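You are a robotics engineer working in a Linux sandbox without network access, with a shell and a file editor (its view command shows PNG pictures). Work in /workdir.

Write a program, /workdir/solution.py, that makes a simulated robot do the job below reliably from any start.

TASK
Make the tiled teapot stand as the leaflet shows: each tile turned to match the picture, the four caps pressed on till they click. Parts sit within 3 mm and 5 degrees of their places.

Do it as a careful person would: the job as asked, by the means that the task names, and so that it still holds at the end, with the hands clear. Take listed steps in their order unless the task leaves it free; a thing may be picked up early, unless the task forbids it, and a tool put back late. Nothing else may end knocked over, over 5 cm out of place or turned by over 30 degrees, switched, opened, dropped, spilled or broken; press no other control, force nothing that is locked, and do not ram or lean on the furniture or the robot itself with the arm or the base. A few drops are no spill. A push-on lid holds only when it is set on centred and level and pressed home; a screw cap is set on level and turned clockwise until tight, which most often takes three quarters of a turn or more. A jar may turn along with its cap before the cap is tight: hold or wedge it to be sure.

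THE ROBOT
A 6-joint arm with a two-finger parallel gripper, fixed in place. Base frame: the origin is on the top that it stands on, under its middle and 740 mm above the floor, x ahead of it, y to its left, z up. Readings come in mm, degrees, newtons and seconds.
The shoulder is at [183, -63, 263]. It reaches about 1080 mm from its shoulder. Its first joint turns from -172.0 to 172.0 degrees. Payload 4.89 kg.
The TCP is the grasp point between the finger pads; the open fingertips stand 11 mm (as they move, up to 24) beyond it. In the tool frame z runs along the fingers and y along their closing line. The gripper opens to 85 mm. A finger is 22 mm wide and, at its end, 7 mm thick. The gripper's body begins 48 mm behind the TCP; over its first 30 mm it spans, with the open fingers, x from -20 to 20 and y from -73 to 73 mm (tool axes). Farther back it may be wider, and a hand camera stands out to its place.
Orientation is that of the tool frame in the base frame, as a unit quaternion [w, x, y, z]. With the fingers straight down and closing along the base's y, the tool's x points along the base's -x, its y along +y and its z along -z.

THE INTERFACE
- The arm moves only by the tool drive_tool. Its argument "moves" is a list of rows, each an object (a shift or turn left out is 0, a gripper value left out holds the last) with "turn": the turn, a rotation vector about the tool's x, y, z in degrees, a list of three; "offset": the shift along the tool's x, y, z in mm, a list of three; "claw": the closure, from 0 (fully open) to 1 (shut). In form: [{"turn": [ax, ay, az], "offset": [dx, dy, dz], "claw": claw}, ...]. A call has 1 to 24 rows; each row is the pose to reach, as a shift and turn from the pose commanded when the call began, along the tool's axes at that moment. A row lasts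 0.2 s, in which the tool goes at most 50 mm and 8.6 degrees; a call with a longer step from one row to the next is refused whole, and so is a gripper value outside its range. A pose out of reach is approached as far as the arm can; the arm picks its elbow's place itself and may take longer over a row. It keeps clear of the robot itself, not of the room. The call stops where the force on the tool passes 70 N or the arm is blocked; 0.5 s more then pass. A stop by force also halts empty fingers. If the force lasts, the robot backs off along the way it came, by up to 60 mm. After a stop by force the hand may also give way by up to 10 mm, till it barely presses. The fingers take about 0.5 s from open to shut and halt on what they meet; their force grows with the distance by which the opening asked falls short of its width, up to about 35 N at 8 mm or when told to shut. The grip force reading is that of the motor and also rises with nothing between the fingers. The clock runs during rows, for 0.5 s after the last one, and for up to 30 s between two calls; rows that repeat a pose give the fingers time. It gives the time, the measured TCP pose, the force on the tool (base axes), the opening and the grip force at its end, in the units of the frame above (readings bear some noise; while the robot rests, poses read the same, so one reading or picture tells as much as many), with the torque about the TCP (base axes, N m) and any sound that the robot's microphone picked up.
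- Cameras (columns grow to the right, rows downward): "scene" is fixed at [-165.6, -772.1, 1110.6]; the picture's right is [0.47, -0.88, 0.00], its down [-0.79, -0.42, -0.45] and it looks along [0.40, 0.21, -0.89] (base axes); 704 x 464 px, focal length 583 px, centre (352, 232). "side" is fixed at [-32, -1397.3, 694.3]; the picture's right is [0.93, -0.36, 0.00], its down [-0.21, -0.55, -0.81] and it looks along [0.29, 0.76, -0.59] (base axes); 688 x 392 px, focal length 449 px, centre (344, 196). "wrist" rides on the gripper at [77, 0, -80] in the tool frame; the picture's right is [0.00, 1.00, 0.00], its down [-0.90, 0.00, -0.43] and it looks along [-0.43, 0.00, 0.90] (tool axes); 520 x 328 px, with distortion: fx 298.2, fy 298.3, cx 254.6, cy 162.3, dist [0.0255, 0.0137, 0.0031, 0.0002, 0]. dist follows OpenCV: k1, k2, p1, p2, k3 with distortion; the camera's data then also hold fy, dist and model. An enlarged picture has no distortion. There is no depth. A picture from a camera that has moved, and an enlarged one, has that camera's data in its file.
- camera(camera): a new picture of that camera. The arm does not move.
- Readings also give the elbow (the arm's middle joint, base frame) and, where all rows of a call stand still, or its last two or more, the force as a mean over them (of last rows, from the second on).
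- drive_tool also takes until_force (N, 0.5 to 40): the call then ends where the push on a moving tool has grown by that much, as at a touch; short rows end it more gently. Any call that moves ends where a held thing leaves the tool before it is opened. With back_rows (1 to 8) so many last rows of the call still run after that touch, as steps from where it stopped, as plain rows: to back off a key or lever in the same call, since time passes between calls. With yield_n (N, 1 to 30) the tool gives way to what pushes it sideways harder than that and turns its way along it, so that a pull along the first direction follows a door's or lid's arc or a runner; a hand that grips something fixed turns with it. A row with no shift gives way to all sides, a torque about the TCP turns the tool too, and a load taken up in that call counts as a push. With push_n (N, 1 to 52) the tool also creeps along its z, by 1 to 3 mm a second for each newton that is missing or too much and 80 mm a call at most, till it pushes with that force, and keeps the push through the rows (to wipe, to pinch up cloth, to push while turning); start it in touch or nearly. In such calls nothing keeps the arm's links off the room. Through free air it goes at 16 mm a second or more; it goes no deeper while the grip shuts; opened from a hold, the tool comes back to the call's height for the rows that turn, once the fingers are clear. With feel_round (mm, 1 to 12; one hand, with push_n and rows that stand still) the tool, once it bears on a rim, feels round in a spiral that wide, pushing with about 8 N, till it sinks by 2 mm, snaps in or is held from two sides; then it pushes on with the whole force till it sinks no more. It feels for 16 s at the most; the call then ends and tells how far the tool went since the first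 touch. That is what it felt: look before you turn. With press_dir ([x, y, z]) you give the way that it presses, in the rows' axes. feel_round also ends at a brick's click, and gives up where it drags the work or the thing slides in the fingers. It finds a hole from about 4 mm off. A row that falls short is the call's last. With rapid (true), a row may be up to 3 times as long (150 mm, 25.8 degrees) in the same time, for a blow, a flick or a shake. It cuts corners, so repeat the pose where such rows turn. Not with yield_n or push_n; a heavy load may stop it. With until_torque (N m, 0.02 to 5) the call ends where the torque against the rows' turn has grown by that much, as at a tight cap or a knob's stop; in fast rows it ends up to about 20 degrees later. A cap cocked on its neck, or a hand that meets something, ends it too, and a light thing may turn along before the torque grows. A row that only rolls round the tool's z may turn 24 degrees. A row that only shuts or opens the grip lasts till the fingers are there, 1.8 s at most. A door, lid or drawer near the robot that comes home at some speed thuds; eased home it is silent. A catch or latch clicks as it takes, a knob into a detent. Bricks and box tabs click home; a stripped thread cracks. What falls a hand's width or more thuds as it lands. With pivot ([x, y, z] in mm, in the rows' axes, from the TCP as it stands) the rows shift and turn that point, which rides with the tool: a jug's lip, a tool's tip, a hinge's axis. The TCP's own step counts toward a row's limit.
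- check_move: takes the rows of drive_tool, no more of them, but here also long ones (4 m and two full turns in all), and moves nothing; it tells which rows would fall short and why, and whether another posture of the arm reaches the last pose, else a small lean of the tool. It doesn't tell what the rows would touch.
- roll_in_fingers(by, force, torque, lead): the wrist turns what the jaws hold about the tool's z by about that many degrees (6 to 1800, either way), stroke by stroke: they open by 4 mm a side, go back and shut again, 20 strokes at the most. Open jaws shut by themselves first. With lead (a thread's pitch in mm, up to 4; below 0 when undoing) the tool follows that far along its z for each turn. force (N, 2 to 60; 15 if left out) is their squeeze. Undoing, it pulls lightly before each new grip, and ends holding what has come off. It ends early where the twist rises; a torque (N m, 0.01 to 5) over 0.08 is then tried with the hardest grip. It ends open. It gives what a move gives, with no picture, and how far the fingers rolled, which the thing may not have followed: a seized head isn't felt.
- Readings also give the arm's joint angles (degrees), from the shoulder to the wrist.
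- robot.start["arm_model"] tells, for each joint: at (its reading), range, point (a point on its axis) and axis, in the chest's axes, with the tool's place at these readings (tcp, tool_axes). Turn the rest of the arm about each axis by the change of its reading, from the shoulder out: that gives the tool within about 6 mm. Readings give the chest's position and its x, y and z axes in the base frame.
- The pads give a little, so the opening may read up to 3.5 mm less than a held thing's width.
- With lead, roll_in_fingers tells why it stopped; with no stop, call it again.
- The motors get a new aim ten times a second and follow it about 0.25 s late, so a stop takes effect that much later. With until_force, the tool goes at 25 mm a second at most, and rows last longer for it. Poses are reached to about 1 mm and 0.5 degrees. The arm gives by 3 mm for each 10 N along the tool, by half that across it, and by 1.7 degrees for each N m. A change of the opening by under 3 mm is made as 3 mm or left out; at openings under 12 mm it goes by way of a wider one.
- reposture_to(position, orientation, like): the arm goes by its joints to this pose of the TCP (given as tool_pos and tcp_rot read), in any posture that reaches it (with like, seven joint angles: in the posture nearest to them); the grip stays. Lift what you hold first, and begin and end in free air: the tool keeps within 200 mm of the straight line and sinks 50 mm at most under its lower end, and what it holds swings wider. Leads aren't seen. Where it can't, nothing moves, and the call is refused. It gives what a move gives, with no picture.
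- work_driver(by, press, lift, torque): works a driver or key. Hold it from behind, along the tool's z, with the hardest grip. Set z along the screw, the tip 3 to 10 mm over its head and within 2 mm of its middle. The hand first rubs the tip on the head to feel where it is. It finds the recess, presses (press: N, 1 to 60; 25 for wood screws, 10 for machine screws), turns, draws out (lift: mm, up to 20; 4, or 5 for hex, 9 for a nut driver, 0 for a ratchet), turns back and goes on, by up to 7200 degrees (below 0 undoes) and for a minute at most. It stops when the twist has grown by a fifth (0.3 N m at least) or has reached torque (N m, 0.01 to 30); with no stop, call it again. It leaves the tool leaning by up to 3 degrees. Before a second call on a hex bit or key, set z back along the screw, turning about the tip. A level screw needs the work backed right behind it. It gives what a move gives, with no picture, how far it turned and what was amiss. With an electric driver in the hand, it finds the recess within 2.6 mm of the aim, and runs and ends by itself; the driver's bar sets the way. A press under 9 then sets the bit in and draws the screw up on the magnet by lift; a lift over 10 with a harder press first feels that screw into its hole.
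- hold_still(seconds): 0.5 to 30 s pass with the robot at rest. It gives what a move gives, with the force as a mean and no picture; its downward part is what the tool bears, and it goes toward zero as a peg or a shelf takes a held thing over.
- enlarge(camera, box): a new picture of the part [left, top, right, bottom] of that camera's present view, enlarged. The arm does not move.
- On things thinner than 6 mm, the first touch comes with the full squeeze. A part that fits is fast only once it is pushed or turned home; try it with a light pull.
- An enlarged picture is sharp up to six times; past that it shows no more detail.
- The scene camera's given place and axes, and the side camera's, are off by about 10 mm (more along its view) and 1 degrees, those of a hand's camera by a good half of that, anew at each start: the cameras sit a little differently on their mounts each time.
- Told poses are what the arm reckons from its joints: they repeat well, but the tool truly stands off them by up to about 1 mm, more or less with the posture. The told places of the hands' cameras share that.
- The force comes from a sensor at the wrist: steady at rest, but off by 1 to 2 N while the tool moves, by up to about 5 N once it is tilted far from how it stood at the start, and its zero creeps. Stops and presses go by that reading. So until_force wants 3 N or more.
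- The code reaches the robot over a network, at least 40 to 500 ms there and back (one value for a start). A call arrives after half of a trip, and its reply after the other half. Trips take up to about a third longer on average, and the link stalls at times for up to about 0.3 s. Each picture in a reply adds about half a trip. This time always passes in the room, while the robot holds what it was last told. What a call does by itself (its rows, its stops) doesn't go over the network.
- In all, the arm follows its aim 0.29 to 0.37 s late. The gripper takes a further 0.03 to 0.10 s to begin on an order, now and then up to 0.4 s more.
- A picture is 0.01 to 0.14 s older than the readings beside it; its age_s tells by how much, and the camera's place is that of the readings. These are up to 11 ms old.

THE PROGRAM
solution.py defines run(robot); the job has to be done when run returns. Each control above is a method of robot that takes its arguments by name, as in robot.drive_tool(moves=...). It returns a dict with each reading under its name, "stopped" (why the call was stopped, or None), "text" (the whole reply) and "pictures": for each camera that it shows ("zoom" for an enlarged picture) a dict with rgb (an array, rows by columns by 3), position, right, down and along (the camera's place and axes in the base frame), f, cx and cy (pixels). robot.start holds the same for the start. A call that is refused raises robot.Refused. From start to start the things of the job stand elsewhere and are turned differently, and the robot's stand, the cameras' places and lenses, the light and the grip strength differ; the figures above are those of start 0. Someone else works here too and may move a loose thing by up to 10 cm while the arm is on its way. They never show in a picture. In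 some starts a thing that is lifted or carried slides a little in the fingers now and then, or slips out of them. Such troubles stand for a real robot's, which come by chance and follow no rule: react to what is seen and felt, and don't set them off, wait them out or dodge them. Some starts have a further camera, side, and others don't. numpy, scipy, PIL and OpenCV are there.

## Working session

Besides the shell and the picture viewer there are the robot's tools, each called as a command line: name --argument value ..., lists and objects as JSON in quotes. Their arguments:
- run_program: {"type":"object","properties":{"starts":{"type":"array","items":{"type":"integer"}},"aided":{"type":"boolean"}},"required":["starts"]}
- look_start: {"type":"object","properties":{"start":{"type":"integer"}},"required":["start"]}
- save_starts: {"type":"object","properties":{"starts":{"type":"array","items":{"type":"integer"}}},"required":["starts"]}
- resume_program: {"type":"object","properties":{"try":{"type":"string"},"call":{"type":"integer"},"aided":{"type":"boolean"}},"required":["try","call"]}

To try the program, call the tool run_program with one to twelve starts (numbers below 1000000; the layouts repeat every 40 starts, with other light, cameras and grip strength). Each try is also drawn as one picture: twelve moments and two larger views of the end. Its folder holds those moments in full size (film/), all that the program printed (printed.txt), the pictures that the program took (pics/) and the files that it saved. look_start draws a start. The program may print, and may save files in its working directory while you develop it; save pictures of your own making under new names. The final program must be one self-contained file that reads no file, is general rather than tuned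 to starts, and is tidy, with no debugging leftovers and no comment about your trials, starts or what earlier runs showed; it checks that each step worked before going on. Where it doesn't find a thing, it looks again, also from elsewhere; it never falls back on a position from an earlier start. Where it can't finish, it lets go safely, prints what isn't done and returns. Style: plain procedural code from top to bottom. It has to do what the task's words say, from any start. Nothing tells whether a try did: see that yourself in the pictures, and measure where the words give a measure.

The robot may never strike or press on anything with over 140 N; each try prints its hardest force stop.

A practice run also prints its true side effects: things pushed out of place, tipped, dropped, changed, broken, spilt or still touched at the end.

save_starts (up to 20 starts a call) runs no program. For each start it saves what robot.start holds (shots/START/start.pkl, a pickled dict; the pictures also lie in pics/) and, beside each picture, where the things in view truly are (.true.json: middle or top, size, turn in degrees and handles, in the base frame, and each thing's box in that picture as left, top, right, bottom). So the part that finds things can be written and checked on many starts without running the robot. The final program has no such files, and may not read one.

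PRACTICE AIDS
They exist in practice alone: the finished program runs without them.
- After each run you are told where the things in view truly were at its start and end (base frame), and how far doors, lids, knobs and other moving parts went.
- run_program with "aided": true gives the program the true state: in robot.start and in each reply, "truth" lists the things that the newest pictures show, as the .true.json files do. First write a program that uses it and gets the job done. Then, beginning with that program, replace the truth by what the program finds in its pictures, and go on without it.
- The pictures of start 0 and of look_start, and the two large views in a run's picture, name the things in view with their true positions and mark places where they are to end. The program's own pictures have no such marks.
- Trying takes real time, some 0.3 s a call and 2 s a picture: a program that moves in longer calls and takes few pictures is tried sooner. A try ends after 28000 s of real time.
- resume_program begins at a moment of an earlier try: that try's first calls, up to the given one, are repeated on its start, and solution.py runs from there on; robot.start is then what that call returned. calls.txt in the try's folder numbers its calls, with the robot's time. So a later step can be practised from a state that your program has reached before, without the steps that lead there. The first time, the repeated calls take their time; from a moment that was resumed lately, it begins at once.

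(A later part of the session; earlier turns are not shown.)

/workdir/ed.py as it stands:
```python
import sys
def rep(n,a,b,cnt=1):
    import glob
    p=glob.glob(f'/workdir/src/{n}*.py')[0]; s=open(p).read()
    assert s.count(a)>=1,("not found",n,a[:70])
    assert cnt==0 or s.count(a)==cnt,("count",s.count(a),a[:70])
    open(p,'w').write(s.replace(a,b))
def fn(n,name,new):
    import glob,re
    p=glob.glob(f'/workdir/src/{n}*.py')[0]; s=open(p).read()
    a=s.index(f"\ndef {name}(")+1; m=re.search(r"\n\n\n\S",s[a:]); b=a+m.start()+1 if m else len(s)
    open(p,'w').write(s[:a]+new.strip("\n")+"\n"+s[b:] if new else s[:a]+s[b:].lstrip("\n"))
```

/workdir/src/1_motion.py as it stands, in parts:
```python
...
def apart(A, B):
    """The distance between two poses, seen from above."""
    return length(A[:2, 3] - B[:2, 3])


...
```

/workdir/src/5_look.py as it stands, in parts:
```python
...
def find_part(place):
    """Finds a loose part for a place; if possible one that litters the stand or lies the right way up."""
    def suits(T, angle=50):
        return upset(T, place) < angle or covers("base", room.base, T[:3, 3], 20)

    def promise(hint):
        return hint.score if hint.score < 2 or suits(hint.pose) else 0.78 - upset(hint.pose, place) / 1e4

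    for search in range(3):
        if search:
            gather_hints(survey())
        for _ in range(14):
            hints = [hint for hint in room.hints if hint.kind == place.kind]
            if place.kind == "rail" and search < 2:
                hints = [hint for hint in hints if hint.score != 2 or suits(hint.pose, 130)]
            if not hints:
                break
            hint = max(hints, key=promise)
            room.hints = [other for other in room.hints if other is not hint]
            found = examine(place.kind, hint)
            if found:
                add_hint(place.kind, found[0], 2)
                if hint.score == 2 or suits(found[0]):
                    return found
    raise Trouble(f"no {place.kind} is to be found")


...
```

run_program --starts '[2,8,9,11,15,16,17,54,47,52]' --aided true

```text
start 2: the program ran to its end; ended at 1172 s after 855 calls; force stops 0; side effects: none; picture: runs/028_start2/film.png
truly, at the start (base frame, mm): slate base middle [344.0, -537.0, 18.0], turned -92.0 degrees; flower tile middle [351.0, -330.0, 16.0], turned 88.0 degrees; border tile middle [220.0, -174.0, 16.0], turned -2.0 degrees; corner tile middle [444.0, -245.0, 16.0], turned -69.0 degrees; border tile middle [301.0, -153.0, 16.0], turned -142.0 degrees; corner tile middle [223.0, -282.0, 16.0], turned -179.0 degrees; border tile middle [426.0, -393.0, 15.0], turned -82.0 degrees; corner tile middle [310.0, -260.0, 16.0], turned 88.0 degrees; border tile middle [443.0, -167.0, 16.0], turned 74.0 degrees; corner tile middle [220.0, -346.0, 16.0], turned -178.0 degrees; frame rail middle [270.0, -830.0, 16.0], turned -87.0 degrees; frame rail middle [333.0, -900.0, 16.0], turned 103.0 degrees; frame rail middle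 [379.0, -824.0, 16.0], turned -87.0 degrees; frame rail middle [431.0, -822.0, 16.0], turned -87.0 degrees; corner cap middle [116.0, -771.0, 6.0], turned 168.0 degrees; corner cap middle [120.0, -820.0, 6.0], turned 111.0 degrees
truly, at the end (base frame, mm): 
The stand is finished.

start 8: the program ran to its end; ended at 1439 s after 950 calls; force stops 0; side effects: none; picture: runs/028_start8/film.png
truly, at the start (base frame, mm): slate base middle [276.0, -556.0, 18.0], turned 89.0 degrees; flower tile middle [308.0, -706.0, 15.0], turned -54.0 degrees; border tile middle [380.0, -926.0, 16.0], turned 178.0 degrees; corner tile middle [200.0, -840.0, 16.0], turned 88.0 degrees; border tile middle [309.0, -968.0, 16.0], turned -30.0 degrees; corner tile middle [380.0, -840.0, 16.0], turned -178.0 degrees; border tile middle [180.0, -767.0, 16.0], turned 155.0 degrees; corner tile middle [290.0, -840.0, 16.0], turned -92.0 degrees; border tile middle [162.0, -919.0, 16.0], turned -89.0 degrees; corner tile middle [380.0, -754.0, 16.0], turned 2.0 degrees; frame rail middle [340.0, -260.0, 16.0], turned 90.0 degrees; frame rail middle [288.0, -260.0, 16.0], turned 90.0 degrees; frame rail middle [231.0, -260.0, 16.0], turned 90.0 degrees; frame rail middle [179.0, -260.0, 16.0], turned 90.0 degrees; corner cap middle [440.0, -348.0, 10.0], turned 171.0 degrees; corner cap middle [537.0, -281.0, 6.0], turned -102.0 degrees
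truly, at the end (base frame, mm): slate base middle [276.0, -556.0, 18.0], turned 88.0 degrees; flower tile middle [276.0, -556.0, 21.0], turned -1.0 degrees; border tile middle [324.0, -557.0, 21.0], turned 89.0 degrees; corner tile middle [229.0, -506.0, 21.0], turned -91.0 degrees; border tile middle [274.0, -605.0, 21.0], turned -2.0 degrees; corner tile middle [325.0, -509.0, 21.0], turned 179.0 degrees; border tile middle [227.0, -555.0, 21.0], turned -91.0 degrees; corner tile middle [322.0, -606.0, 21.0], turned 88.0 degrees; border tile middle [277.0, -507.0, 21.0], turned 179.0 degrees; corner tile middle [226.0, -603.0, 21.0], turned -2.0 degrees; frame rail middle [274.0, -638.0, 21.0], turned -2.0 degrees; frame rail middle [278.0, -473.0, 21.0], turned -1.0 degrees; frame rail middle [358.0, -558.0, 21.0], turned 88.0 degrees; frame rail middle [193.0, -553.0, 21.0], turned 88.0 degrees; corner cap middle [192.0, -635.0, 35.0], turned 36.0 degrees; corner cap middle [360.0, -476.0, 35.0], turned 108.0 degrees
The stand is finished.

start 9: the program ran to its end; ended at 1443 s after 878 calls; force stops 0; side effects: none; picture: runs/028_start9/film.png
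truly, at the start (base frame, mm): slate base middle [296.0, -566.0, 18.0], turned -80.0 degrees; flower tile middle [314.0, -377.0, 16.0], turned 42.0 degrees; border tile middle [220.0, -174.0, 16.0], turned -2.0 degrees; corner tile middle [400.0, -260.0, 16.0], turned -92.0 degrees; border tile middle [310.0, -174.0, 16.0], turned -86.0 degrees; corner tile middle [220.0, -260.0, 16.0], turned 2.0 degrees; border tile middle [455.0, -326.0, 14.0], turned 80.0 degrees; corner tile middle [312.0, -287.0, 16.0], turned -83.0 degrees; border tile middle [380.0, -190.0, 16.0], turned 118.0 degrees; corner tile middle [220.0, -346.0, 16.0], turned -178.0 degrees; frame rail middle [207.0, -699.0, 9.0], turned -179.0 degrees; frame rail middle [291.0, -838.0, 16.0], turned 61.0 degrees; frame rail middle [379.0, -846.0, 16.0], turned -91.0 degrees; frame rail middle [431.0, -846.0, 16.0], turned -91.0 degrees; corner cap middle [92.0, -778.0, 6.0], turned 95.0 degrees; corner cap middle [31.0, -891.0, 6.0], turned -105.0 degrees
truly, at the end (base frame, mm): 
The stand is finished.

start 11: the program ran to its end; ended at 2599 s after 1562 calls; force stops 0; side effects: none; picture: runs/028_start11/film.png
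truly, at the start (base frame, mm): slate base middle [406.0, 56.0, 18.0], turned -46.0 degrees; flower tile middle [316.0, 185.0, 15.0], turned -90.0 degrees; border tile middle [66.0, 245.0, 16.0], turned 43.0 degrees; corner tile middle [289.0, 360.0, 13.0], turned 123.0 degrees; border tile middle [98.0, 347.0, 14.0], turned 157.0 degrees; corner tile middle [127.0, 184.0, 16.0], turned 47.0 degrees; border tile middle [374.0, 240.0, 14.0], turned -151.0 degrees; corner tile middle [302.0, 277.0, 16.0], turned -38.0 degrees; border tile middle [174.0, 428.0, 13.0], turned 19.0 degrees; corner tile middle [233.0, 116.0, 16.0], turned -136.0 degrees; frame rail middle [566.0, -198.0, 16.0], turned -45.0 degrees; frame rail middle [603.0, -161.0, 16.0], turned -45.0 degrees; frame rail middle [643.0, -121.0, 16.0], turned -45.0 degrees; frame rail middle [680.0, -84.0, 16.0], turned -45.0 degrees; corner cap middle [366.0, -244.0, 6.0], turned 70.0 degrees; corner cap middle [408.0, -347.0, 6.0], turned 164.0 degrees
truly, at the end (base frame, mm): slate base middle [406.0, 56.0, 18.0], turned -46.0 degrees; flower tile middle [406.0, 56.0, 21.0], turned -47.0 degrees; border tile middle [372.0, 92.0, 21.0], turned -136.0 degrees; corner tile middle [474.0, 55.0, 21.0], turned 134.0 degrees; border tile middle [441.0, 90.0, 21.0], turned 134.0 degrees; corner tile middle [404.0, -12.0, 21.0], turned 44.0 degrees; border tile middle [371.0, 23.0, 21.0], turned -46.0 degrees; corner tile middle [407.0, 125.0, 21.0], turned -136.0 degrees; border tile middle [439.0, 21.0, 21.0], turned 44.0 degrees; corner tile middle [338.0, 58.0, 21.0], turned -46.0 degrees; frame rail middle [349.0, 116.0, 21.0], turned -136.0 degrees; frame rail middle [463.0, -3.0, 21.0], turned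 -136.0 degrees; frame rail middle [465.0, 113.0, 21.0], turned 134.0 degrees; frame rail middle [347.0, -1.0, 21.0], turned -46.0 degrees; corner cap middle [290.0, 59.0, 35.0], turned -171.0 degrees; corner cap middle [409.0, 172.0, 35.0], turned 178.0 degrees
A step failed: the rail is no longer where it was seen.
A step failed: the fingers met something on their way round the rail.
A step failed: the fingers met something on their way round the rail.
A step failed: the fingers met something on their way round the rail.
A step failed: the fingers met something on their way round the rail.
A step failed: the fingers met something on their way round the rail.
A step failed: no flower tile is to be found.
A step failed: the cap did not come up cleanly.
The stand is finished.

start 15: the program ran to its end; ended at 1465 s after 1080 calls; force stops 0; side effects: none; picture: runs/028_start15/film.png
truly, at the start (base frame, mm): slate base middle [531.0, -271.0, 18.0], turned -57.0 degrees; flower tile middle [379.0, 103.0, 16.0], turned 45.0 degrees; border tile middle [208.0, -38.0, 16.0], turned 43.0 degrees; corner tile middle [431.0, 55.0, 16.0], turned -50.0 degrees; border tile middle [427.0, -140.0, 13.0], turned -67.0 degrees; corner tile middle [269.0, -99.0, 16.0], turned 47.0 degrees; border tile middle [503.0, -61.0, 14.0], turned -162.0 degrees; corner tile middle [332.0, -35.0, 16.0], turned 133.0 degrees; border tile middle [304.0, 135.0, 13.0], turned -141.0 degrees; corner tile middle [328.0, -227.0, 15.0], turned -142.0 degrees; frame rail middle [813.0, -564.0, 16.0], turned 138.0 degrees; frame rail middle [744.0, -444.0, 16.0], turned -45.0 degrees; frame rail middle [784.0, -403.0, 16.0], turned -45.0 degrees; frame rail middle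 [821.0, -367.0, 16.0], turned -45.0 degrees; corner cap middle [576.0, -448.0, 15.0], turned -7.0 degrees; corner cap middle [672.0, -603.0, 6.0], turned 35.0 degrees
truly, at the end (base frame, mm): slate base middle [531.0, -271.0, 18.0], turned -57.0 degrees; flower tile middle [531.0, -271.0, 21.0], turned 33.0 degrees; border tile middle [504.0, -230.0, 21.0], turned -147.0 degrees; corner tile middle [517.0, -338.0, 21.0], turned 33.0 degrees; border tile middle [557.0, -311.0, 21.0], turned 33.0 degrees; corner tile middle [464.0, -257.0, 21.0], turned -57.0 degrees; border tile middle [490.0, -297.0, 21.0], turned -57.0 degrees; corner tile middle [544.0, -204.0, 21.0], turned -147.0 degrees; border tile middle [571.0, -244.0, 21.0], turned 123.0 degrees; corner tile middle [597.0, -285.0, 21.0], turned 123.0 degrees; frame rail middle [486.0, -202.0, 21.0], turned 33.0 degrees; frame rail middle [576.0, -340.0, 21.0], turned -147.0 degrees; frame rail middle [462.0, -316.0, 21.0], turned -57.0 degrees; frame rail middle [600.0, -226.0, 21.0], turned -57.0 degrees; corner cap middle [507.0, -385.0, 35.0], turned -169.0 degrees; corner cap middle [644.0, -295.0, 35.0], turned 120.0 degrees
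A step failed: the border tile is no longer where it was seen.
A step failed: the arm did not get there: stopped in row 11: the held thing left the tool; the commanded pose is now the measured one.
The stand is finished.

start 16: the program ran to its end; ended at 1362 s after 797 calls; force stops 0; side effects: none; picture: runs/028_start16/film.png
truly, at the start (base frame, mm): slate base middle [330.0, -537.0, 18.0], turned -86.0 degrees; flower tile middle [346.0, -330.0, 16.0], turned -75.0 degrees; border tile middle [220.0, -174.0, 16.0], turned -2.0 degrees; corner tile middle [375.0, -242.0, 16.0], turned -95.0 degrees; border tile middle [309.0, -135.0, 16.0], turned 87.0 degrees; corner tile middle [220.0, -260.0, 16.0], turned 2.0 degrees; border tile middle [420.0, -384.0, 16.0], turned -157.0 degrees; corner tile middle [310.0, -260.0, 16.0], turned 88.0 degrees; border tile middle [433.0, -178.0, 16.0], turned 94.0 degrees; corner tile middle [220.0, -346.0, 16.0], turned -178.0 degrees; frame rail middle [263.0, -837.0, 16.0], turned -91.0 degrees; frame rail middle [315.0, -838.0, 16.0], turned -91.0 degrees; frame rail middle [372.0, -839.0, 16.0], turned -91.0 degrees; frame rail middle [424.0, -840.0, 16.0], turned -91.0 degrees; corner cap middle [124.0, -767.0, 6.0], turned -161.0 degrees; corner cap middle [228.0, -837.0, 15.0], turned -68.0 degrees
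truly, at the end (base frame, mm): slate base middle [330.0, -537.0, 18.0], turned -86.0 degrees; flower tile middle [330.0, -537.0, 21.0], turned -86.0 degrees; border tile middle [333.0, -585.0, 21.0], turned 4.0 degrees; corner tile middle [286.0, -589.0, 21.0], turned 4.0 degrees; border tile middle [326.0, -489.0, 21.0], turned -176.0 degrees; corner tile middle [278.0, -492.0, 21.0], turned -86.0 degrees; border tile middle [378.0, -533.0, 21.0], turned 94.0 degrees; corner tile middle [374.0, -484.0, 21.0], turned -176.0 degrees; border tile middle [282.0, -541.0, 21.0], turned -86.0 degrees; corner tile middle [381.0, -581.0, 21.0], turned 95.0 degrees; frame rail middle [336.0, -619.0, 21.0], turned -176.0 degrees; frame rail middle [324.0, -455.0, 21.0], turned -176.0 degrees; frame rail middle [412.0, -531.0, 21.0], turned -86.0 degrees; frame rail middle [248.0, -543.0, 21.0], turned -86.0 degrees; corner cap middle [242.0, -461.0, 35.0], turned 113.0 degrees; corner cap middle [254.0, -625.0, 35.0], turned 148.0 degrees
The stand is finished.

start 17: the program ran to its end; ended at 1487 s after 998 calls; force stops 0; side effects: none; picture: runs/028_start17/film.png
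truly, at the start (base frame, mm): slate base middle [329.0, 74.0, 18.0], turned -50.0 degrees; flower tile middle [181.0, 257.0, 16.0], turned -42.0 degrees; border tile middle [-4.0, 315.0, 16.0], turned 43.0 degrees; corner tile middle [184.0, 382.0, 16.0], turned -47.0 degrees; border tile middle [24.0, 402.0, 16.0], turned -132.0 degrees; corner tile middle [57.0, 255.0, 16.0], turned 47.0 degrees; border tile middle [246.0, 297.0, 16.0], turned 41.0 degrees; corner tile middle [64.0, 347.0, 16.0], turned -143.0 degrees; border tile middle [98.0, 489.0, 14.0], turned 146.0 degrees; corner tile middle [120.0, 218.0, 16.0], turned -167.0 degrees; frame rail middle [505.0, -122.0, 16.0], turned -44.0 degrees; frame rail middle [541.0, -84.0, 16.0], turned -44.0 degrees; frame rail middle [580.0, -43.0, 16.0], turned -44.0 degrees; frame rail middle [616.0, -5.0, 16.0], turned -44.0 degrees; corner cap middle [373.0, -84.0, 15.0], turned -42.0 degrees; corner cap middle [522.0, -253.0, 15.0], turned -159.0 degrees
truly, at the end (base frame, mm): slate base middle [329.0, 74.0, 18.0], turned -50.0 degrees; flower tile middle [329.0, 73.0, 21.0], turned -50.0 degrees; border tile middle [366.0, 105.0, 21.0], turned 129.0 degrees; corner tile middle [324.0, 6.0, 21.0], turned 40.0 degrees; border tile middle [299.0, 111.0, 21.0], turned -140.0 degrees; corner tile middle [397.0, 68.0, 21.0], turned 130.0 degrees; border tile middle [360.0, 37.0, 21.0], turned 40.0 degrees; corner tile middle [335.0, 142.0, 21.0], turned -140.0 degrees; border tile middle [292.0, 43.0, 21.0], turned -50.0 degrees; corner tile middle [261.0, 81.0, 21.0], turned -50.0 degrees; frame rail middle [277.0, 137.0, 21.0], turned -140.0 degrees; frame rail middle [382.0, 11.0, 21.0], turned -140.0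 degrees; frame rail middle [267.0, 21.0, 21.0], turned 130.0 degrees; frame rail middle [392.0, 127.0, 21.0], turned -50.0 degrees; corner cap middle [445.0, 63.0, 35.0], turned -108.0 degrees; corner cap middle [319.0, -42.0, 35.0], turned 166.0 degrees
The stand is finished.

start 54: the program ran to its end; ended at 2120 s after 1479 calls; force stops 0; side effects: none; picture: runs/028_start54/film.png
truly, at the start (base frame, mm): slate base middle [322.0, -557.0, 18.0], turned -62.0 degrees; flower tile middle [349.0, -325.0, 16.0], turned -83.0 degrees; border tile middle [220.0, -174.0, 16.0], turned -2.0 degrees; corner tile middle [400.0, -260.0, 16.0], turned -92.0 degrees; border tile middle [305.0, -148.0, 16.0], turned -57.0 degrees; corner tile middle [220.0, -260.0, 16.0], turned 2.0 degrees; border tile middle [425.0, -333.0, 16.0], turned -61.0 degrees; corner tile middle [310.0, -260.0, 16.0], turned 88.0 degrees; border tile middle [460.0, -158.0, 13.0], turned 13.0 degrees; corner tile middle [220.0, -346.0, 16.0], turned -178.0 degrees; frame rail middle [260.0, -840.0, 16.0], turned -90.0 degrees; frame rail middle [312.0, -840.0, 16.0], turned -90.0 degrees; frame rail middle [369.0, -840.0, 16.0], turned -90.0 degrees; frame rail middle [421.0, -840.0, 16.0], turned -90.0 degrees; corner cap middle [239.0, -723.0, 15.0], turned 167.0 degrees; corner cap middle [150.0, -849.0, 6.0], turned -154.0 degrees
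truly, at the end (base frame, mm): slate base middle [322.0, -555.0, 18.0], turned -62.0 degrees; flower tile middle [323.0, -556.0, 21.0], turned -62.0 degrees; border tile middle [346.0, -598.0, 21.0], turned 28.0 degrees; corner tile middle [257.0, -536.0, 21.0], turned -62.0 degrees; border tile middle [365.0, -532.0, 21.0], turned 118.0 degrees; corner tile middle [303.0, -621.0, 21.0], turned 28.0 degrees; border tile middle [299.0, -513.0, 21.0], turned -152.0 degrees; corner tile middle [342.0, -490.0, 21.0], turned -152.0 degrees; border tile middle [280.0, -578.0, 21.0], turned -62.0 degrees; corner tile middle [388.0, -575.0, 21.0], turned 118.0 degrees; frame rail middle [361.0, -628.0, 21.0], turned 29.0 degrees; frame rail middle [283.0, -483.0, 21.0], turned -152.0 degrees; frame rail middle [3.0, -831.0, 7.0], turned 76.0 degrees; frame rail middle [250.0, -594.0, 21.0], turned -62.0 degrees; corner cap middle [239.0, -723.0, 15.0], turned 167.0 degrees; corner cap middle [150.0, -849.0, 6.0], turned -154.0 degrees
A step failed: the fingers missed the rail.
A step failed: the arm stopped on its way: stopped in row 17: the held thing left the tool; the commanded pose is now the measured one.
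A step failed: no rail could be turned the right way up.
Not done: rail, cap, cap, cap, cap

start 47: the program ran to its end; ended at 1776 s after 1118 calls; force stops 0; side effects: none; picture: runs/028_start47/film.png
truly, at the start (base frame, mm): slate base middle [409.0, 24.0, 18.0], turned -46.0 degrees; flower tile middle [243.0, 168.0, 16.0], turned -113.0 degrees; border tile middle [66.0, 245.0, 16.0], turned 43.0 degrees; corner tile middle [297.0, 350.0, 14.0], turned -166.0 degrees; border tile middle [128.0, 336.0, 16.0], turned 155.0 degrees; corner tile middle [127.0, 184.0, 16.0], turned 47.0 degrees; border tile middle [331.0, 188.0, 13.0], turned -113.0 degrees; corner tile middle [191.0, 247.0, 16.0], turned 133.0 degrees; border tile middle [217.0, 412.0, 16.0], turned 118.0 degrees; corner tile middle [188.0, 123.0, 16.0], turned -133.0 degrees; frame rail middle [563.0, -191.0, 16.0], turned -44.0 degrees; frame rail middle [600.0, -154.0, 16.0], turned -44.0 degrees; frame rail middle [640.0, -113.0, 16.0], turned -44.0 degrees; frame rail middle [676.0, -76.0, 16.0], turned -44.0 degrees; corner cap middle [409.0, -227.0, 6.0], turned -1.0 degrees; corner cap middle [612.0, -307.0, 15.0], turned 139.0 degrees
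truly, at the end (base frame, mm): 
The stand is finished.

start 52: the program ran to its end; ended at 2092 s after 1275 calls; force stops 0; side effects: none; picture: runs/028_start52/film.png
truly, at the start (base frame, mm): slate base middle [316.0, -491.0, 18.0], turned -102.0 degrees; flower tile middle [310.0, -296.0, 16.0], turned -87.0 degrees; border tile middle [220.0, -124.0, 16.0], turned -2.0 degrees; corner tile middle [423.0, -203.0, 16.0], turned 129.0 degrees; border tile middle [310.0, -124.0, 16.0], turned -86.0 degrees; corner tile middle [225.0, -198.0, 16.0], turned 90.0 degrees; border tile middle [400.0, -296.0, 16.0], turned 177.0 degrees; corner tile middle [310.0, -210.0, 16.0], turned 88.0 degrees; border tile middle [405.0, -90.0, 16.0], turned -167.0 degrees; corner tile middle [220.0, -296.0, 16.0], turned -178.0 degrees; frame rail middle [263.0, -771.0, 16.0], turned -90.0 degrees; frame rail middle [315.0, -772.0, 16.0], turned -90.0 degrees; frame rail middle [372.0, -772.0, 16.0], turned -90.0 degrees; frame rail middle [424.0, -772.0, 16.0], turned -90.0 degrees; corner cap middle [46.0, -665.0, 6.0], turned -89.0 degrees; corner cap middle [175.0, -825.0, 15.0], turned -146.0 degrees
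truly, at the end (base frame, mm): slate base middle [316.0, -491.0, 18.0], turned -102.0 degrees; flower tile middle [316.0, -491.0, 21.0], turned -102.0 degrees; border tile middle [326.0, -443.0, 21.0], turned 168.0 degrees; corner tile middle [373.0, -454.0, 21.0], turned 168.0 degrees; border tile middle [363.0, -501.0, 21.0], turned 78.0 degrees; corner tile middle [259.0, -528.0, 21.0], turned -12.0 degrees; border tile middle [306.0, -538.0, 21.0], turned -12.0 degrees; corner tile middle [306.0, -480.0, 34.0], turned -32.0 degrees; border tile middle [268.0, -480.0, 21.0], turned -102.0 degrees; corner tile middle [279.0, -433.0, 21.0], turned -102.0 degrees; frame rail middle [333.0, -410.0, 21.0], turned 168.0 degrees; frame rail middle [298.0, -571.0, 21.0], turned -12.0 degrees; frame rail middle [372.0, -772.0, 16.0], turned -90.0 degrees; frame rail middle [424.0, -772.0, 16.0], turned -90.0 degrees; corner cap middle [46.0, -665.0, 6.0], turned -89.0 degrees; corner cap middle [175.0, -825.0, 15.0], turned -146.0 degrees
A step failed: the arm did not get there: stopped in row 10: the held thing left the tool; the commanded pose is now the measured one.
A step failed: the flower tile is no longer where it was seen.
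A step failed: the arm stopped on its way: stopped in row 18: the held thing left the tool; the commanded pose is now the measured one.
A step failed: the arm stopped on its way: stopped in row 5: the held thing left the tool; the commanded pose is now the measured one.
A step failed: no corner tile is to be found.
A step failed: no corner tile is to be found.
A step failed: no corner tile is to be found.
A step failed: no corner tile is to be found.
A step failed: no corner tile is to be found.
A step failed: no corner tile is to be found.
Not done: corner tile, rail, rail, cap, cap, cap, cap
```

```bash
cd /workdir; cp -r src tmp/src_028; grep -n -e TROUBLE -e "=====" runs/028_start54/log.txt | cut -c1-130 | tail -12; tail -n 60 runs/028_start54/log.txt | grep -v lies | sed 's/  */ /g' | cut -c1-200
```

```text
74:[ 373| 62] ===== flower tile [0. 0.] call 235
86:[ 404| 69] ===== border tile [ 0. 48.] call 263
98:[ 438| 76] ===== border tile [ -0. -48.] call 291
121:[ 530| 94] ===== border tile [48.  0.] call 364
141:[ 603|107] ===== border tile [-48.   0.] call 421
153:[ 657|114] ===== corner tile [48. 48.] call 454
167:[ 708|122] ===== corner tile [-48.  48.] call 491
181:[ 753|130] ===== corner tile [-48. -48.] call 528
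195:[ 798|138] ===== corner tile [ 48. -48.] call 564
212:[ 853|147] ===== rail [-82.   0.] call 606
241:[ 924|162] ===== rail [82.  0.] call 664
361:[2116|419] TROUBLE no rail could be turned the right way up
[1500|290] pregrasp [-0. -0.26 -0.34 -0.02 0.11 0.11] 0.94
[1504|290] gripped 18.1 of 18.0 force [0.4 0.9 0. ] [-0.07 0.15 -0.12 0.1 -0.05 0.06]
[1507|291] held [ 0.01 -0.23 0.24] [0.13 0.22 0.01] at [-14.34 0.22 19.59] q 0.69 w 18.1 | truth off [-0.3 1.1 -0.9] yaw 123.0 tilt 0
[1512|293] free spot [ 106.14 -691.5 0. ] 0.17 -0.07 0.17
[1519|293] set down -3.15 [ 106. -691.48 14.12] 49.73
[1527|294] examine rail [ 106. -691.48 8. ] 1.5 [(1.0, 6)]
[1530|296] -> [ 97.86 -692.57 7.27] yaw 93.07 tilt 0.17 q 0.99 | truth off [0.9 0.4 0.3] yaw 93.0 tilt 0
[1601|310] examine rail [ 101.18 -688.83 14. ] 1.0 [(1.0, 6)]
[1603|312] -> [ 96.97 -692.32 7.34] yaw 93.21 tilt 0.15 q 0.93 | truth off [-0. 0.7 0.3] yaw 93.0 tilt 0
[1673|326] examine rail [ 100.35 -689.81 14. ] 1.0 [(1.0, 6)]
[1675|328] -> [ 97.31 -692.37 7.42] yaw 93.13 tilt 0.08 q 0.83 | truth off [0.3 0.6 0.4] yaw 93.0 tilt 0
[1678|329] examine rail [ 97.31 -692.37 7.42] 2.0 [(1.0, 3)]
[1680|331] -> [ 97.19 -692.32 7.43] yaw 93.21 tilt 0.22 q 0.95 | truth off [0.2 0.7 0.4] yaw 93.0 tilt 0
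[1680|331] plan cost 211.39 yaw 93.21 lean 0.0 stance [50. 0. 0.] False room 359.81
[1686|332] pregrasp [ 0.23 -0.32 -0.46 0.03 0.23 -0.08] 0.94
[1691|332] gripped 18.1 of 18.0 force [0.3 0.7 0.7] [-0.63 -0.52 -0.57 -0.16 -0. -0.2 ]
[1694|333] held [ 0.01 -0.27 -0.04] [-0.11 0.02 0.01] at [-14.04 0.02 20.15] q 0.83 w 18.1 | truth off [ 0.1 0.2 -0.8] yaw 93.0 tilt 0
[1699|335] free spot [ -9.86 -823.5 0. ] 0.17 -0.18 0.17
[1707|335] set down -3.15 [ -10.34 -823.78 13.89] 50.41
[1715|336] examine rail [ -10.34 -823.78 8. ] 1.5 [(1.0, 6)]
[1717|338] -> [ -19.18 -822.3 7.18] yaw 77.97 tilt 0.13 q 0.99 | truth off [ 0.8 -0.3 0.2] yaw 78.0 tilt 0
[1796|352] examine rail [ -17.1 -816.28 14. ] 1.0 [(1.0, 6)]
[1798|354] -> [ -19.84 -821.83 7.3 ] yaw 78.03 tilt 0.08 q 0.97 | truth off [0.2 0.2 0.3] yaw 78.0 tilt 0
[1878|368] examine rail [ -16.74 -821.2 14. ] 1.0 [(1.0, 4)]
[1880|370] -> [ -19.24 -822.34 7.04] yaw 77.99 tilt 0.07 q 0.98 | truth off [ 0.8 -0.3 0. ] yaw 78.0 tilt 0
[1883|371] examine rail [ -19.24 -822.34 7.04] 2.0 [(1.0, 3)]
[1885|373] -> [ -19.22 -822.26 7.02] yaw 78.02 tilt 0.11 q 0.99 | truth off [ 0.8 -0.3 0. ] yaw 78.0 tilt 0
[1885|373] plan cost 193.3 yaw 78.02 lean 0.0 stance [50. 0. 0.] False room 475.78
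[1891|374] pregrasp [ 0.46 0.19 -0.53 0.01 0.24 -0.02] 0.94
[1895|374] gripped 18.1 of 18.0 force [0.2 0.9 1.4] [ 0.05 0.09 -0.38 -0.09 -0.07 0.11]
[1898|375] held [ 0.01 -0.14 0.15] [-0.24 0.16 -0. ] at [-14.82 0.16 20.03] q 0.88 w 18.1 | truth off [ 1. 0.2 -1. ] yaw 78.0 tilt 0
[1904|377] free spot [ 68.14 -613.5 0. ] 0.17 -0.04 0.18
[1911|377] set down -3.15 [ 68.07 -613.68 13.92] 50.18
[1919|378] examine rail [ 68.07 -613.68 8. ] 1.5 [(1.0, 4)]
[1921|380] -> [ 62.57 -613. 7.29] yaw 76.08 tilt 0.06 q 0.99 | truth off [ 0.6 -0. 0.3] yaw 76.0 tilt 0
[2007|394] examine rail [ 63.3 -612.16 14. ] 1.0 [(0.99, 4)]
[2009|396] -> [ 62.18 -612.73 7.29] yaw 76.06 tilt 0.25 q 0.92 | truth off [0.2 0.3 0.3] yaw 76.0 tilt 0
[2080|410] examine rail [ 66.07 -613.29 14. ] 0.99 [(1.0, 6)]
[2082|412] -> [ 62.19 -612.77 7.16] yaw 76.1 tilt 0.18 q 0.87 | truth off [0.2 0.2 0.2] yaw 76.0 tilt 0
[2085|413] examine rail [ 62.19 -612.77 7.16] 2.0 [(1.0, 3)]
[2087|415] -> [ 62.18 -612.62 7.1 ] yaw 76.07 tilt 0.32 q 0.96 | truth off [0.2 0.4 0.1] yaw 76.0 tilt 0
[2087|415] plan cost 213.31 yaw 76.07 lean 0.0 stance [50. 0. 0.] False room 299.35
[2094|416] pregrasp [ 0.15 -0.33 -0.52 0.01 0.19 0.02] 0.94
[2098|416] gripped 18.1 of 18.0 force [-0.1 0.6 0.8] [-0.78 -0.36 -0.19 0.09 0.07 -0.13]
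[2101|417] held [ 0.01 -0.06 0.02] [-0.01 0.05 -0. ] at [-13.81 0.05 19.8 ] q 0.89 w 18.1 | truth off [ 0.4 0.7 -0.5] yaw 76.0 tilt 0
[2107|419] free spot [ 12.14 -831.5 0. ] 0.17 0.16 0.18
[2114|419] set down -3.25 [ 11.84 -832.3 14.05] 50.19
[2116|419] TROUBLE no rail could be turned the right way up
```

```bash
cd /workdir && ./lg 028_start54 0 375 | sed 's/| truth.*//' | cut -c1-150; echo ...; ./lg 028_start54 853 1330 | sed 's/| truth.*//' | grep -e "set down" -e "\->" -e plan -e === | cut -c1-150; grep -h "set down" runs/0[12]*/log.txt | awk '$NF>20' | sed 's/  */ /g' | head -40
```

```text
[ 62| 13] base [(0.99, 0.55)] [ 322.14 -555.5 0. 0. 0. 28.27]
[ 62| 13] leaflet [(0.86, 0.53), (0.59, 0.13)] [ 512.64 -630.35 6. 0. 0. 2.74]
[ 105| 25] calibrated [ 321.99 -556.33 0. 0. 0. 28.11] 0.91 [-0.35 1.05 -7.85 0.03 -0.15 0.09] 12
[ 105| 25] calibrated [ 322.02 -556.31 0. 0. 0. 28.12] 0.96 [-0.35 1.1 -7.85 0.03 -0.15 0.09] 4
[ 105| 25] ===== rail [ 0. -82.] call 80
[ 136| 26] examine rail [ 260.33 -838.57 14. ] 1.0 [(0.97, 4), (0.95, 52)]
[ 138| 28] -> [ 260.43 -839.89 16.19] yaw 89.96 tilt 0.02 q 0.94 
[ 138| 28] plan cost 193.3 yaw 89.96 lean 0.0 stance [0. 0. 0.] True room 213.76
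[ 144| 29] pregrasp [ 0.44 0.07 -0.14 0. 0.04 -0.01] 0.82
[ 148| 29] gripped 18.1 of 18.0 force [ 0. 0.5 -0.1] [-0.23 0.23 -0. 0. 0.32 0.29]
[ 151| 30] held [ 0.02 -0.14 0.22] [0.17 0.22 0.01] at [-14.29 0.22 19.17] q 0.84 w 18.1 
[ 154| 31] base check [0.22 0.28 0.13] 0.9
[ 158| 32] held [ 0.01 -0.17 -0.01] [-0.26 0.02 -0.01] at [-14.55 0.24 19.16] q 0.84 w 18.1 
[ 160| 32] lined up 0 [ 0.35 -0.14 0.03 0.34]
[ 162| 32] lowered [ 0.42 0.31 20.7 -0.1 0.14 -0.04] F [-0.6 0.4 -0.8] [0.0, -0.01, 0.07]
[ 180| 32] !! the tool went since the first touch: [0.7, 1.9, -0.4]
[ 180| 32] felt round [-1.29 -1.29 -0.28 -0.08 0.25 1.38] F [4.6 2.9 7.1] [-0.1, 0.1, -0.36]
[ 190| 32] rail top 27.88 -0.12 [-0.6 2. 4.5]
[ 196| 32] rail top 27.78 -0.22 [0. 0.4 0.9]
[ 199| 33] base check [0.8 1.11 0.26] 0.96
[ 227| 38] placed rail [-0.22 -0.12 -0.02] [0. 0. 0.11] q 0.83
[ 227| 38] ===== rail [ 0. 82.] call 136
[ 230| 39] examine rail [ 312.33 -838.57 14. ] 1.0 [(0.97, 4), (0.93, 56)]
[ 232| 41] -> [ 312.24 -839.97 16.2 ] yaw 89.94 tilt 0.12 q 0.98 
[ 232| 41] plan cost 193.29 yaw 89.94 lean 0.0 stance [0. 0. 0.] True room 168.4
[ 238| 42] pregrasp [ 0.44 -0.23 -0.03 0.02 0.08 -0.03] 0.81
[ 243| 42] gripped 4.4 of 18.0 force [0. 0.5 0.5] [-0.13 -0.49 0.41 0.08 -0.24 0.02]
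[ 244| 42] TROUBLE the fingers missed the rail
[ 244| 42] ===== rail [ 0. 82.] call 151
[ 248| 43] examine rail [ 312.24 -839.97 16.2 ] 2.0 [(0.94, 56), (0.91, 54)]
[ 251| 45] -> [ 369.11 -840.07 16.28] yaw 89.97 tilt 179.88 q 0.92 
[ 251| 45] plan cost 253.3 yaw -90.03 lean 0.0 stance [50. 0. 0.] False room 123.4
[ 263| 46] pregrasp [ 0.08 -0.13 0.27 -0.01 0.11 0.07] 0.9
[ 267| 46] gripped 18.1 of 18.0 force [0.1 1. 2.7] [ 0.14 0.47 0.48 -0. -0.16 -0.03]
[ 270| 47] held [0.01 0.77 0.06] [ 0.45 0.05 -0.01] at [-14.19 0.05 24.92] q 0.9 w 18.1 
[ 280| 47] !! stopped in row 17: the held thing left the tool; the commanded pose is now the measured one
[ 280| 47] TROUBLE the arm stopped on its way: stopped in row 17: the held thing left the tool; the commanded pose is now the measured one
[ 282| 47] ===== rail [ 0. 82.] call 172
[ 286| 48] base check [ 0. -0.04 0.02] 0.98
[ 296| 50] placed flower tile [-0. 0. 0.] [0. 0. 0.] q 0.0
[ 296| 50] placed border tile [0. 0. 0.] [ 0. 0. -0.] q 0.0
[ 296| 50] placed border tile [-2.19 -1.02 -0.14] [-0.93 1.15 -0.55] q 0.04
[ 296| 50] placed border tile [-0. -0. 0.] [0. 0. 0.] q 0.0
[ 296| 50] placed border tile [-3. -0. 0.] [ 0. 0. -0.] q 0.0
[ 296| 50] placed corner tile [-0. 0. 0.] [0. 0. 0.] q 0.0
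[ 296| 50] placed corner tile [-18. -0. 0.] [ 0. 0. -0.] q 0.0
[ 296| 50] placed corner tile [0. 0. 0.] [0. 0. 0.] q 0.0
[ 299| 51] examine rail [ 422.33 -846.57 14. ] 0.99 [(0.99, 4)]
[ 302| 53] -> [ 420.5 -839.64 16.37] yaw 89.98 tilt 179.81 q 0.99 
[ 304| 54] examine rail [ 272.24 -803.97 14. ] 0.91 [(0.98, 2)]
[ 307| 56] -> [ 271.76 -800.97 16.42] yaw 87.91 tilt 0.34 q 0.94 
[ 307| 56] plan cost 203.13 yaw -92.09 lean 0.0 stance [0. 0. 0.] True room 203.99
[ 313| 57] pregrasp [-0.61 -0.49 -0.26 0. -0.02 -0.02] 0.83
[ 318| 57] gripped 18.1 of 18.0 force [0. 0.3 0.1] [ 0.23 -0.31 -0.27 0. 0. -0.15]
[ 320| 58] held [ 0.01 0.54 -0.02] [-0.05 0.03 -0.02] at [-14.85 0.03 19.62] q 0.79 w 18.1 
[ 333| 59] base check [-0.04 0.08 0.05] 1.0
[ 343| 60] held [ 0.02 -0.57 0.02] [-0.28 0.07 0.01] at [-15.13 0.1 19.64] q 0.92 w 18.1 
[ 348| 60] lined up 2 [ 0.13 -0.09 0.19 -0.17]
[ 351| 60] lowered [-0.06 -0.23 4.24 0.01 -0.31 -0.03] F [ 0.1 0.6 -0.4] [-0.09, 0.02, 0.02]
[ 359| 60] rail top 27.88 -0.12 [0.3 0.7 1.6]
[ 366| 60] rail top 27.78 -0.22 [0.4 0.3 2. ]
[ 369| 61] base check [-0.2 0.07 0.03] 0.9
[ 373| 62] placed rail [-0.04 -0.07 0.05] [0. 0. 0.03] q 0.87
[ 373| 62] ===== flower tile [0. 0.] call 235
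...
[ 853|147] ===== rail [-82. 0.] call 606
[ 871|153] -> [ 126.82 -778.7 12.5 ] yaw 50.17 tilt 3.08 q 0.9 
[ 878|156] -> [ 421.16 -839.83 15.99] yaw 90.02 tilt 179.79 q 0.95 
[ 878|156] plan cost 253.3 yaw 90.02 lean 0.0 stance [0. 0. 0.] True room 73.67
[ 924|162] ===== rail [82. 0.] call 664
[1021|186] -> [ 126.9 -779.32 12.64] yaw 50.28 tilt 3.04 q 0.8 
[1104|202] -> [ 126.77 -778.94 12.55] yaw 50.26 tilt 3.13 q 0.91 
[1109|205] -> [ 126.84 -779.02 12.22] yaw 50.23 tilt 3.05 q 0.87 
[1109|205] plan cost 208.68 yaw -129.78 lean 3.05 stance [50. 0. 0.] False room 359.01
[1146|209] set down -2.95 [ 86.15 -599.77 14.9 ] 50.25
[1164|212] -> [ 94.39 -596.31 7.34] yaw 110.38 tilt 0.13 q 0.8 
[1236|229] -> [ 94.58 -596.39 7.05] yaw 110.4 tilt 0.15 q 0.75 
[1303|245] -> [ 94.39 -596.46 7.15] yaw 110.43 tilt 0.14 q 0.8 
[1308|248] -> [ 94.51 -596.41 7.25] yaw 110.37 tilt 0.05 q 0.77 
[1308|248] plan cost 216.29 yaw -69.63 lean 0.0 stance [50. 0. 0.] False room 356.21
[ 854|163] set down -0.38 [ 72.07 -549.68 7.37] 179.46
[ 242| 50] set down -0.66 [ 37.28 -559.62 10.47] 40.17
[ 193| 45] set down -0.15 [ 540.57 -525.8 9.94] 96.44
[1039|201] set down 0.05 [ 74.02 -556.6 10.09] 96.11
[ 961|178] set down -1.39 [ 561.3 -464.47 6.64] 179.02
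[ 898|180] set down 0.04 [ 538.24 -534.01 7.31] 179.57
[1096|188] set down 0.16 [679.69 -83.36 16.8 ] 179.52
[1852|302] set down 0.25 [ 503.29 -399.2 9.83] 98.02
[ 228| 46] set down -2.45 [ 68.14 -541.35 11.4 ] 130.01
[1157|193] set down 5.58 [684.68 -83.66 21.56] 179.12
[1197|200] set down -0.69 [ 292.01 -278.03 6.99] 179.52
[ 305| 64] set down 0.51 [ 355.85 -601.79 35.35] 90.8
[ 357| 75] set down -0.53 [ 355.92 -602.01 34.82] 90.5
[ 404| 83] set down -0.07 [ 355.78 -603.05 34.88] 90.54
[ 456| 94] set down 0.29 [ 355.74 -603.7 34.86] 90.1
[ 508|105] set down -0.38 [ 356.01 -603.18 35.09] 90.51
[ 555|113] set down -0.16 [ 355.63 -603.63 35. ] 90.53
[ 608|124] set down -0.34 [ 355.6 -602.75 35.21] 90.37
[ 657|134] set down 0.61 [ 24.33 -815.13 11.71] 40.13
[1667|264] set down -0.44 [676.09 -76.89 15.78] 179.53
[1720|271] set down -0.05 [676.14 -76.56 16.18] 179.41
[1772|278] set down -0.34 [675.95 -76.75 15.93] 179.42
[1824|285] set down -0.01 [676.1 -77.14 15.86] 179.5
[1876|292] set down -0.3 [675.99 -77.4 16.04] 179.61
[1928|299] set down -0.43 [676.04 -77.63 15.8 ] 179.35
[2289|329] set down 0.25 [ 502.42 -405.99 9.55] 96.49
[2406|347] set down 1.04 [ 426.85 -429.74 9.06] 90.81
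[1290|243] set down -0.35 [ 366.92 -481.92 10.33] 96.62
[1146|209] set down -2.95 [ 86.15 -599.77 14.9 ] 50.25
[1337|251] set down -3.05 [ -5.68 -684.92 14.41] 49.94
[1519|293] set down -3.15 [ 106. -691.48 14.12] 49.73
[1707|335] set down -3.15 [ -10.34 -823.78 13.89] 50.41
[1911|377] set down -3.15 [ 68.07 -613.68 13.92] 50.18
[2114|419] set down -3.25 [ 11.84 -832.3 14.05] 50.19
[ 962|159] set down -0.3 [ 553.04 -489.21 7.31] 179.43
[1296|204] set down -0.15 [ 553.72 -488.68 9.86] 96.04
[ 245| 42] set down -1.73 [ -32.85 -740.64 9.97] 39.87
```

```bash
cd /workdir && python - <<'E'
from ed import *
rep(5,'if hint.score == 2 or suits(found[0]):','if suits(found[0]) or (hint.score == 2 and apart(found[0], hint.pose) < 14):')
E
grep -n -e TROUBLE -e "=====" runs/028_start52/log.txt | cut -c1-130 | tail -22 | head -14; ./lg 028_start52 780 1010 | cut -c1-180
```

```text
98:[ 476| 81] ===== border tile [ -0. -48.] call 309
110:[ 516| 88] ===== border tile [48.  0.] call 338
130:[ 601|101] ===== border tile [-48.   0.] call 395
142:[ 660|108] ===== corner tile [48. 48.] call 428
156:[ 709|116] ===== corner tile [-48.  48.] call 464
165:[ 745|121] TROUBLE the arm stopped on its way: stopped in row 18: the held thing left the tool; the commanded pose is now the 
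166:[ 747|121] ===== corner tile [-48.  48.] call 486
190:[ 826|138] ===== corner tile [-48. -48.] call 545
206:[ 887|148] TROUBLE the arm stopped on its way: stopped in row 5: the held thing left the tool; the commanded pose is now the m
207:[ 888|148] ===== corner tile [-48. -48.] call 589
222:[ 951|156] ===== corner tile [ 48. -48.] call 628
244:[1206|203] TROUBLE no corner tile is to be found
245:[1206|203] ===== corner tile [ 48. -48.] call 776
250:[1361|232] TROUBLE no corner tile is to be found
[ 780|131] examine corner tile [ 217.7 -296. 20. ] 0.94 [(0.94, 100), (0.92, 2), (0.64, 39), (0.6, 133)]
[ 783|133] -> [ 219.91 -296.32 15.91] yaw 1.98 tilt 0.13 q 1.0 | truth off [-0.1 -0.3 -0.1] yaw -178.0 tilt 0
[ 783|133] plan cost 171.26 yaw 1.98 lean 0.0 stance [0. 0. 0.] True room 60.08
[ 787|134] pregrasp [-0.04 -0.08 -0.1 0.04 -0.02 0.01] 1.0
[ 792|134] gripped 48.0 of 47.44 force [-0.2 -0.2 1.3] [ 0.02 0.1 -0.41 -0. 0.11 0.03]
[ 798|135] base check [-0.31 -0.07 -0.02] 0.99
[ 803|136] held [ 0.14 -0.1 0.08] [0.04 0.27 0.06] at [-0.02 0.27 17.35] q 1.0 w 48.0 | truth off [-0.1 -0.4 -0.3] yaw -102.0 tilt 0
[ 805|136] lined up 0 [0.35 0.04 0.29 0. ]
[ 808|136] lowered [-0.3 -0.65 0.05 -0.09 0.03 -0.11] F [-0.2 -0.6 0.3] [0.07, -0.01, 0.01]
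[ 813|137] placed corner tile [-17.88 0.39 -0. ] [ 0.08 0.04 -0.05] q 1.0
[ 822|137] pushed 20.68 [-1.4 0.3 -0.4] [-83.05 48.2 43.1 ]
[ 826|138] placed corner tile [0.5 0.52 0.01] [0.04 0.09 0.01] q 1.0
[ 826|138] ===== corner tile [-48. -48.] call 545
[ 830|139] examine corner tile [ 223.7 -196. 20. ] 0.94 [(0.9, 3)]
[ 833|141] -> [ 225.03 -198.14 15.31] yaw -90.28 tilt 0.24 q 1.0 | truth off [ 0. -0.1 -0.7] yaw 90.0 tilt 0
[ 833|141] plan cost 300.45 yaw 89.72 lean 20.0 stance [ 0. 20. 0.] False room 13.59
[ 839|142] pregrasp [ 0.12 -0.14 0.08 0.02 -0.02 0.03] 1.0
[ 844|142] gripped 48.0 of 47.44 force [-0.5 0.4 0.2] [ 0.68 0.44 0.01 0.31 0.12 -0.06]
[ 855|144] free spot [ 104.84 -604.6 0. ] 0.13 -0.12 0.12
[ 862|144] set down -0.2 [ 104.98 -604.94 6.37] 0.19
[ 867|145] examine corner tile [ 104.98 -604.94 8. ] 1.5 [(0.89, 3), (0.62, 39)]
[ 870|147] -> [ 105.11 -604.32 6.6 ] yaw -105.23 tilt 0.56 q 1.0 | truth off [ 0.1 -0.3 -0.4] yaw 75.0 tilt 0
[ 870|147] plan cost 170.8 yaw -15.23 lean 0.0 stance [0. 0. 0.] True room 278.64
[ 876|148] pregrasp [ 0.24 -0.15 0.06 -0.07 0.08 0. ] 1.0
[ 882|148] gripped 48.0 of 47.44 force [-0.7 -0.5 0.3] [ 0.18 -0.06 0.09 -0.11 0.02 -0.28]
[ 887|148] !! stopped in row 5: the held thing left the tool; the commanded pose is now the measured one
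[ 887|148] TROUBLE the arm stopped on its way: stopped in row 5: the held thing left the tool; the commanded pose is now the measured one
[ 888|148] ===== corner tile [-48. -48.] call 589
[ 892|149] examine corner tile [ 210.22 -561.35 10. ] 3.0 [(0.89, 78), (0.67, 41), (0.65, 90)]
[ 894|151] -> [ 136.16 -599.02 6.65] yaw -85.01 tilt 0.06 q 1.0 | truth off [ 0.2 -0. -0.4] yaw 95.0 tilt 0
[ 894|151] plan cost 168.33 yaw 4.99 lean 0.0 stance [0. 0. 0.] True room 251.27
[ 899|152] pregrasp [-0.1 0.31 -0.02 0.02 -0.01 0. ] 1.0
[ 904|152] gripped 48.0 of 47.44 force [-0.4 -0.3 0.1] [-0.09 0.4 0.33 0.34 0.01 0.06]
[ 911|153] base check [-0.24 -0.2 -0.05] 0.99
[ 922|154] held [ 0.33 -0.31 0.13] [0.11 0.16 5.07] at [ 0.2 0.16 21.54] q 0.99 w 48.0 | truth off [-0.6 0.1 0.3] yaw -12.0 tilt 1
[ 923|154] lined up 0 [-0.14 0.18 -0.12 0.15]
[ 927|154] lowered [-0.07 0.43 0.46 -0.19 0.12 0.02] F [-0.1 -0.4 0.6] [0.05, 0.02, 0.01]
[ 932|155] placed corner tile [-17.85 -0.36 0.01] [ 0.09 -0. 0.01] q 1.0
[ 947|155] pushed 20.65 [-1.1 -0.1 0.1] [-82.57 -48.1 42.7 ]
[ 951|156] placed corner tile [ 0.41 -0.6 0. ] [-0.02 -0.02 -0.13] q 1.0
[ 951|156] ===== corner tile [ 48. -48.] call 628
[ 955|157] examine corner tile [ 185.7 -100. 20. ] 0.74 []
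[ 960|158] examine corner tile [ 185.7 -100. 20. ] 0.74 []
[ 966|159] examine corner tile [ 185.7 -100. 20. ] 0.74 []
[ 969|160] examine corner tile [445.7 -90. 20. ] 0.73 []
[ 972|161] examine corner tile [321.2 -81.75 20. ] 0.72 []
[ 975|162] examine corner tile [ 190.9 -172.9 20. ] 0.66 []
[ 986|163] examine corner tile [ 190.9 -172.9 20. ] 0.66 []
[ 992|164] examine corner tile [ 190.9 -172.9 20. ] 0.66 []
[ 994|165] examine corner tile [239.2 -81.75 20. ] 0.64 []
[1000|166] examine corner tile [239.2 -81.75 20. ] 0.64 []
[1003|167] examine corner tile [239.2 -81.75 20. ] 0.64 []
[1007|168] examine corner tile [ 433.41 -325.75 20. ] 0.62 []
```

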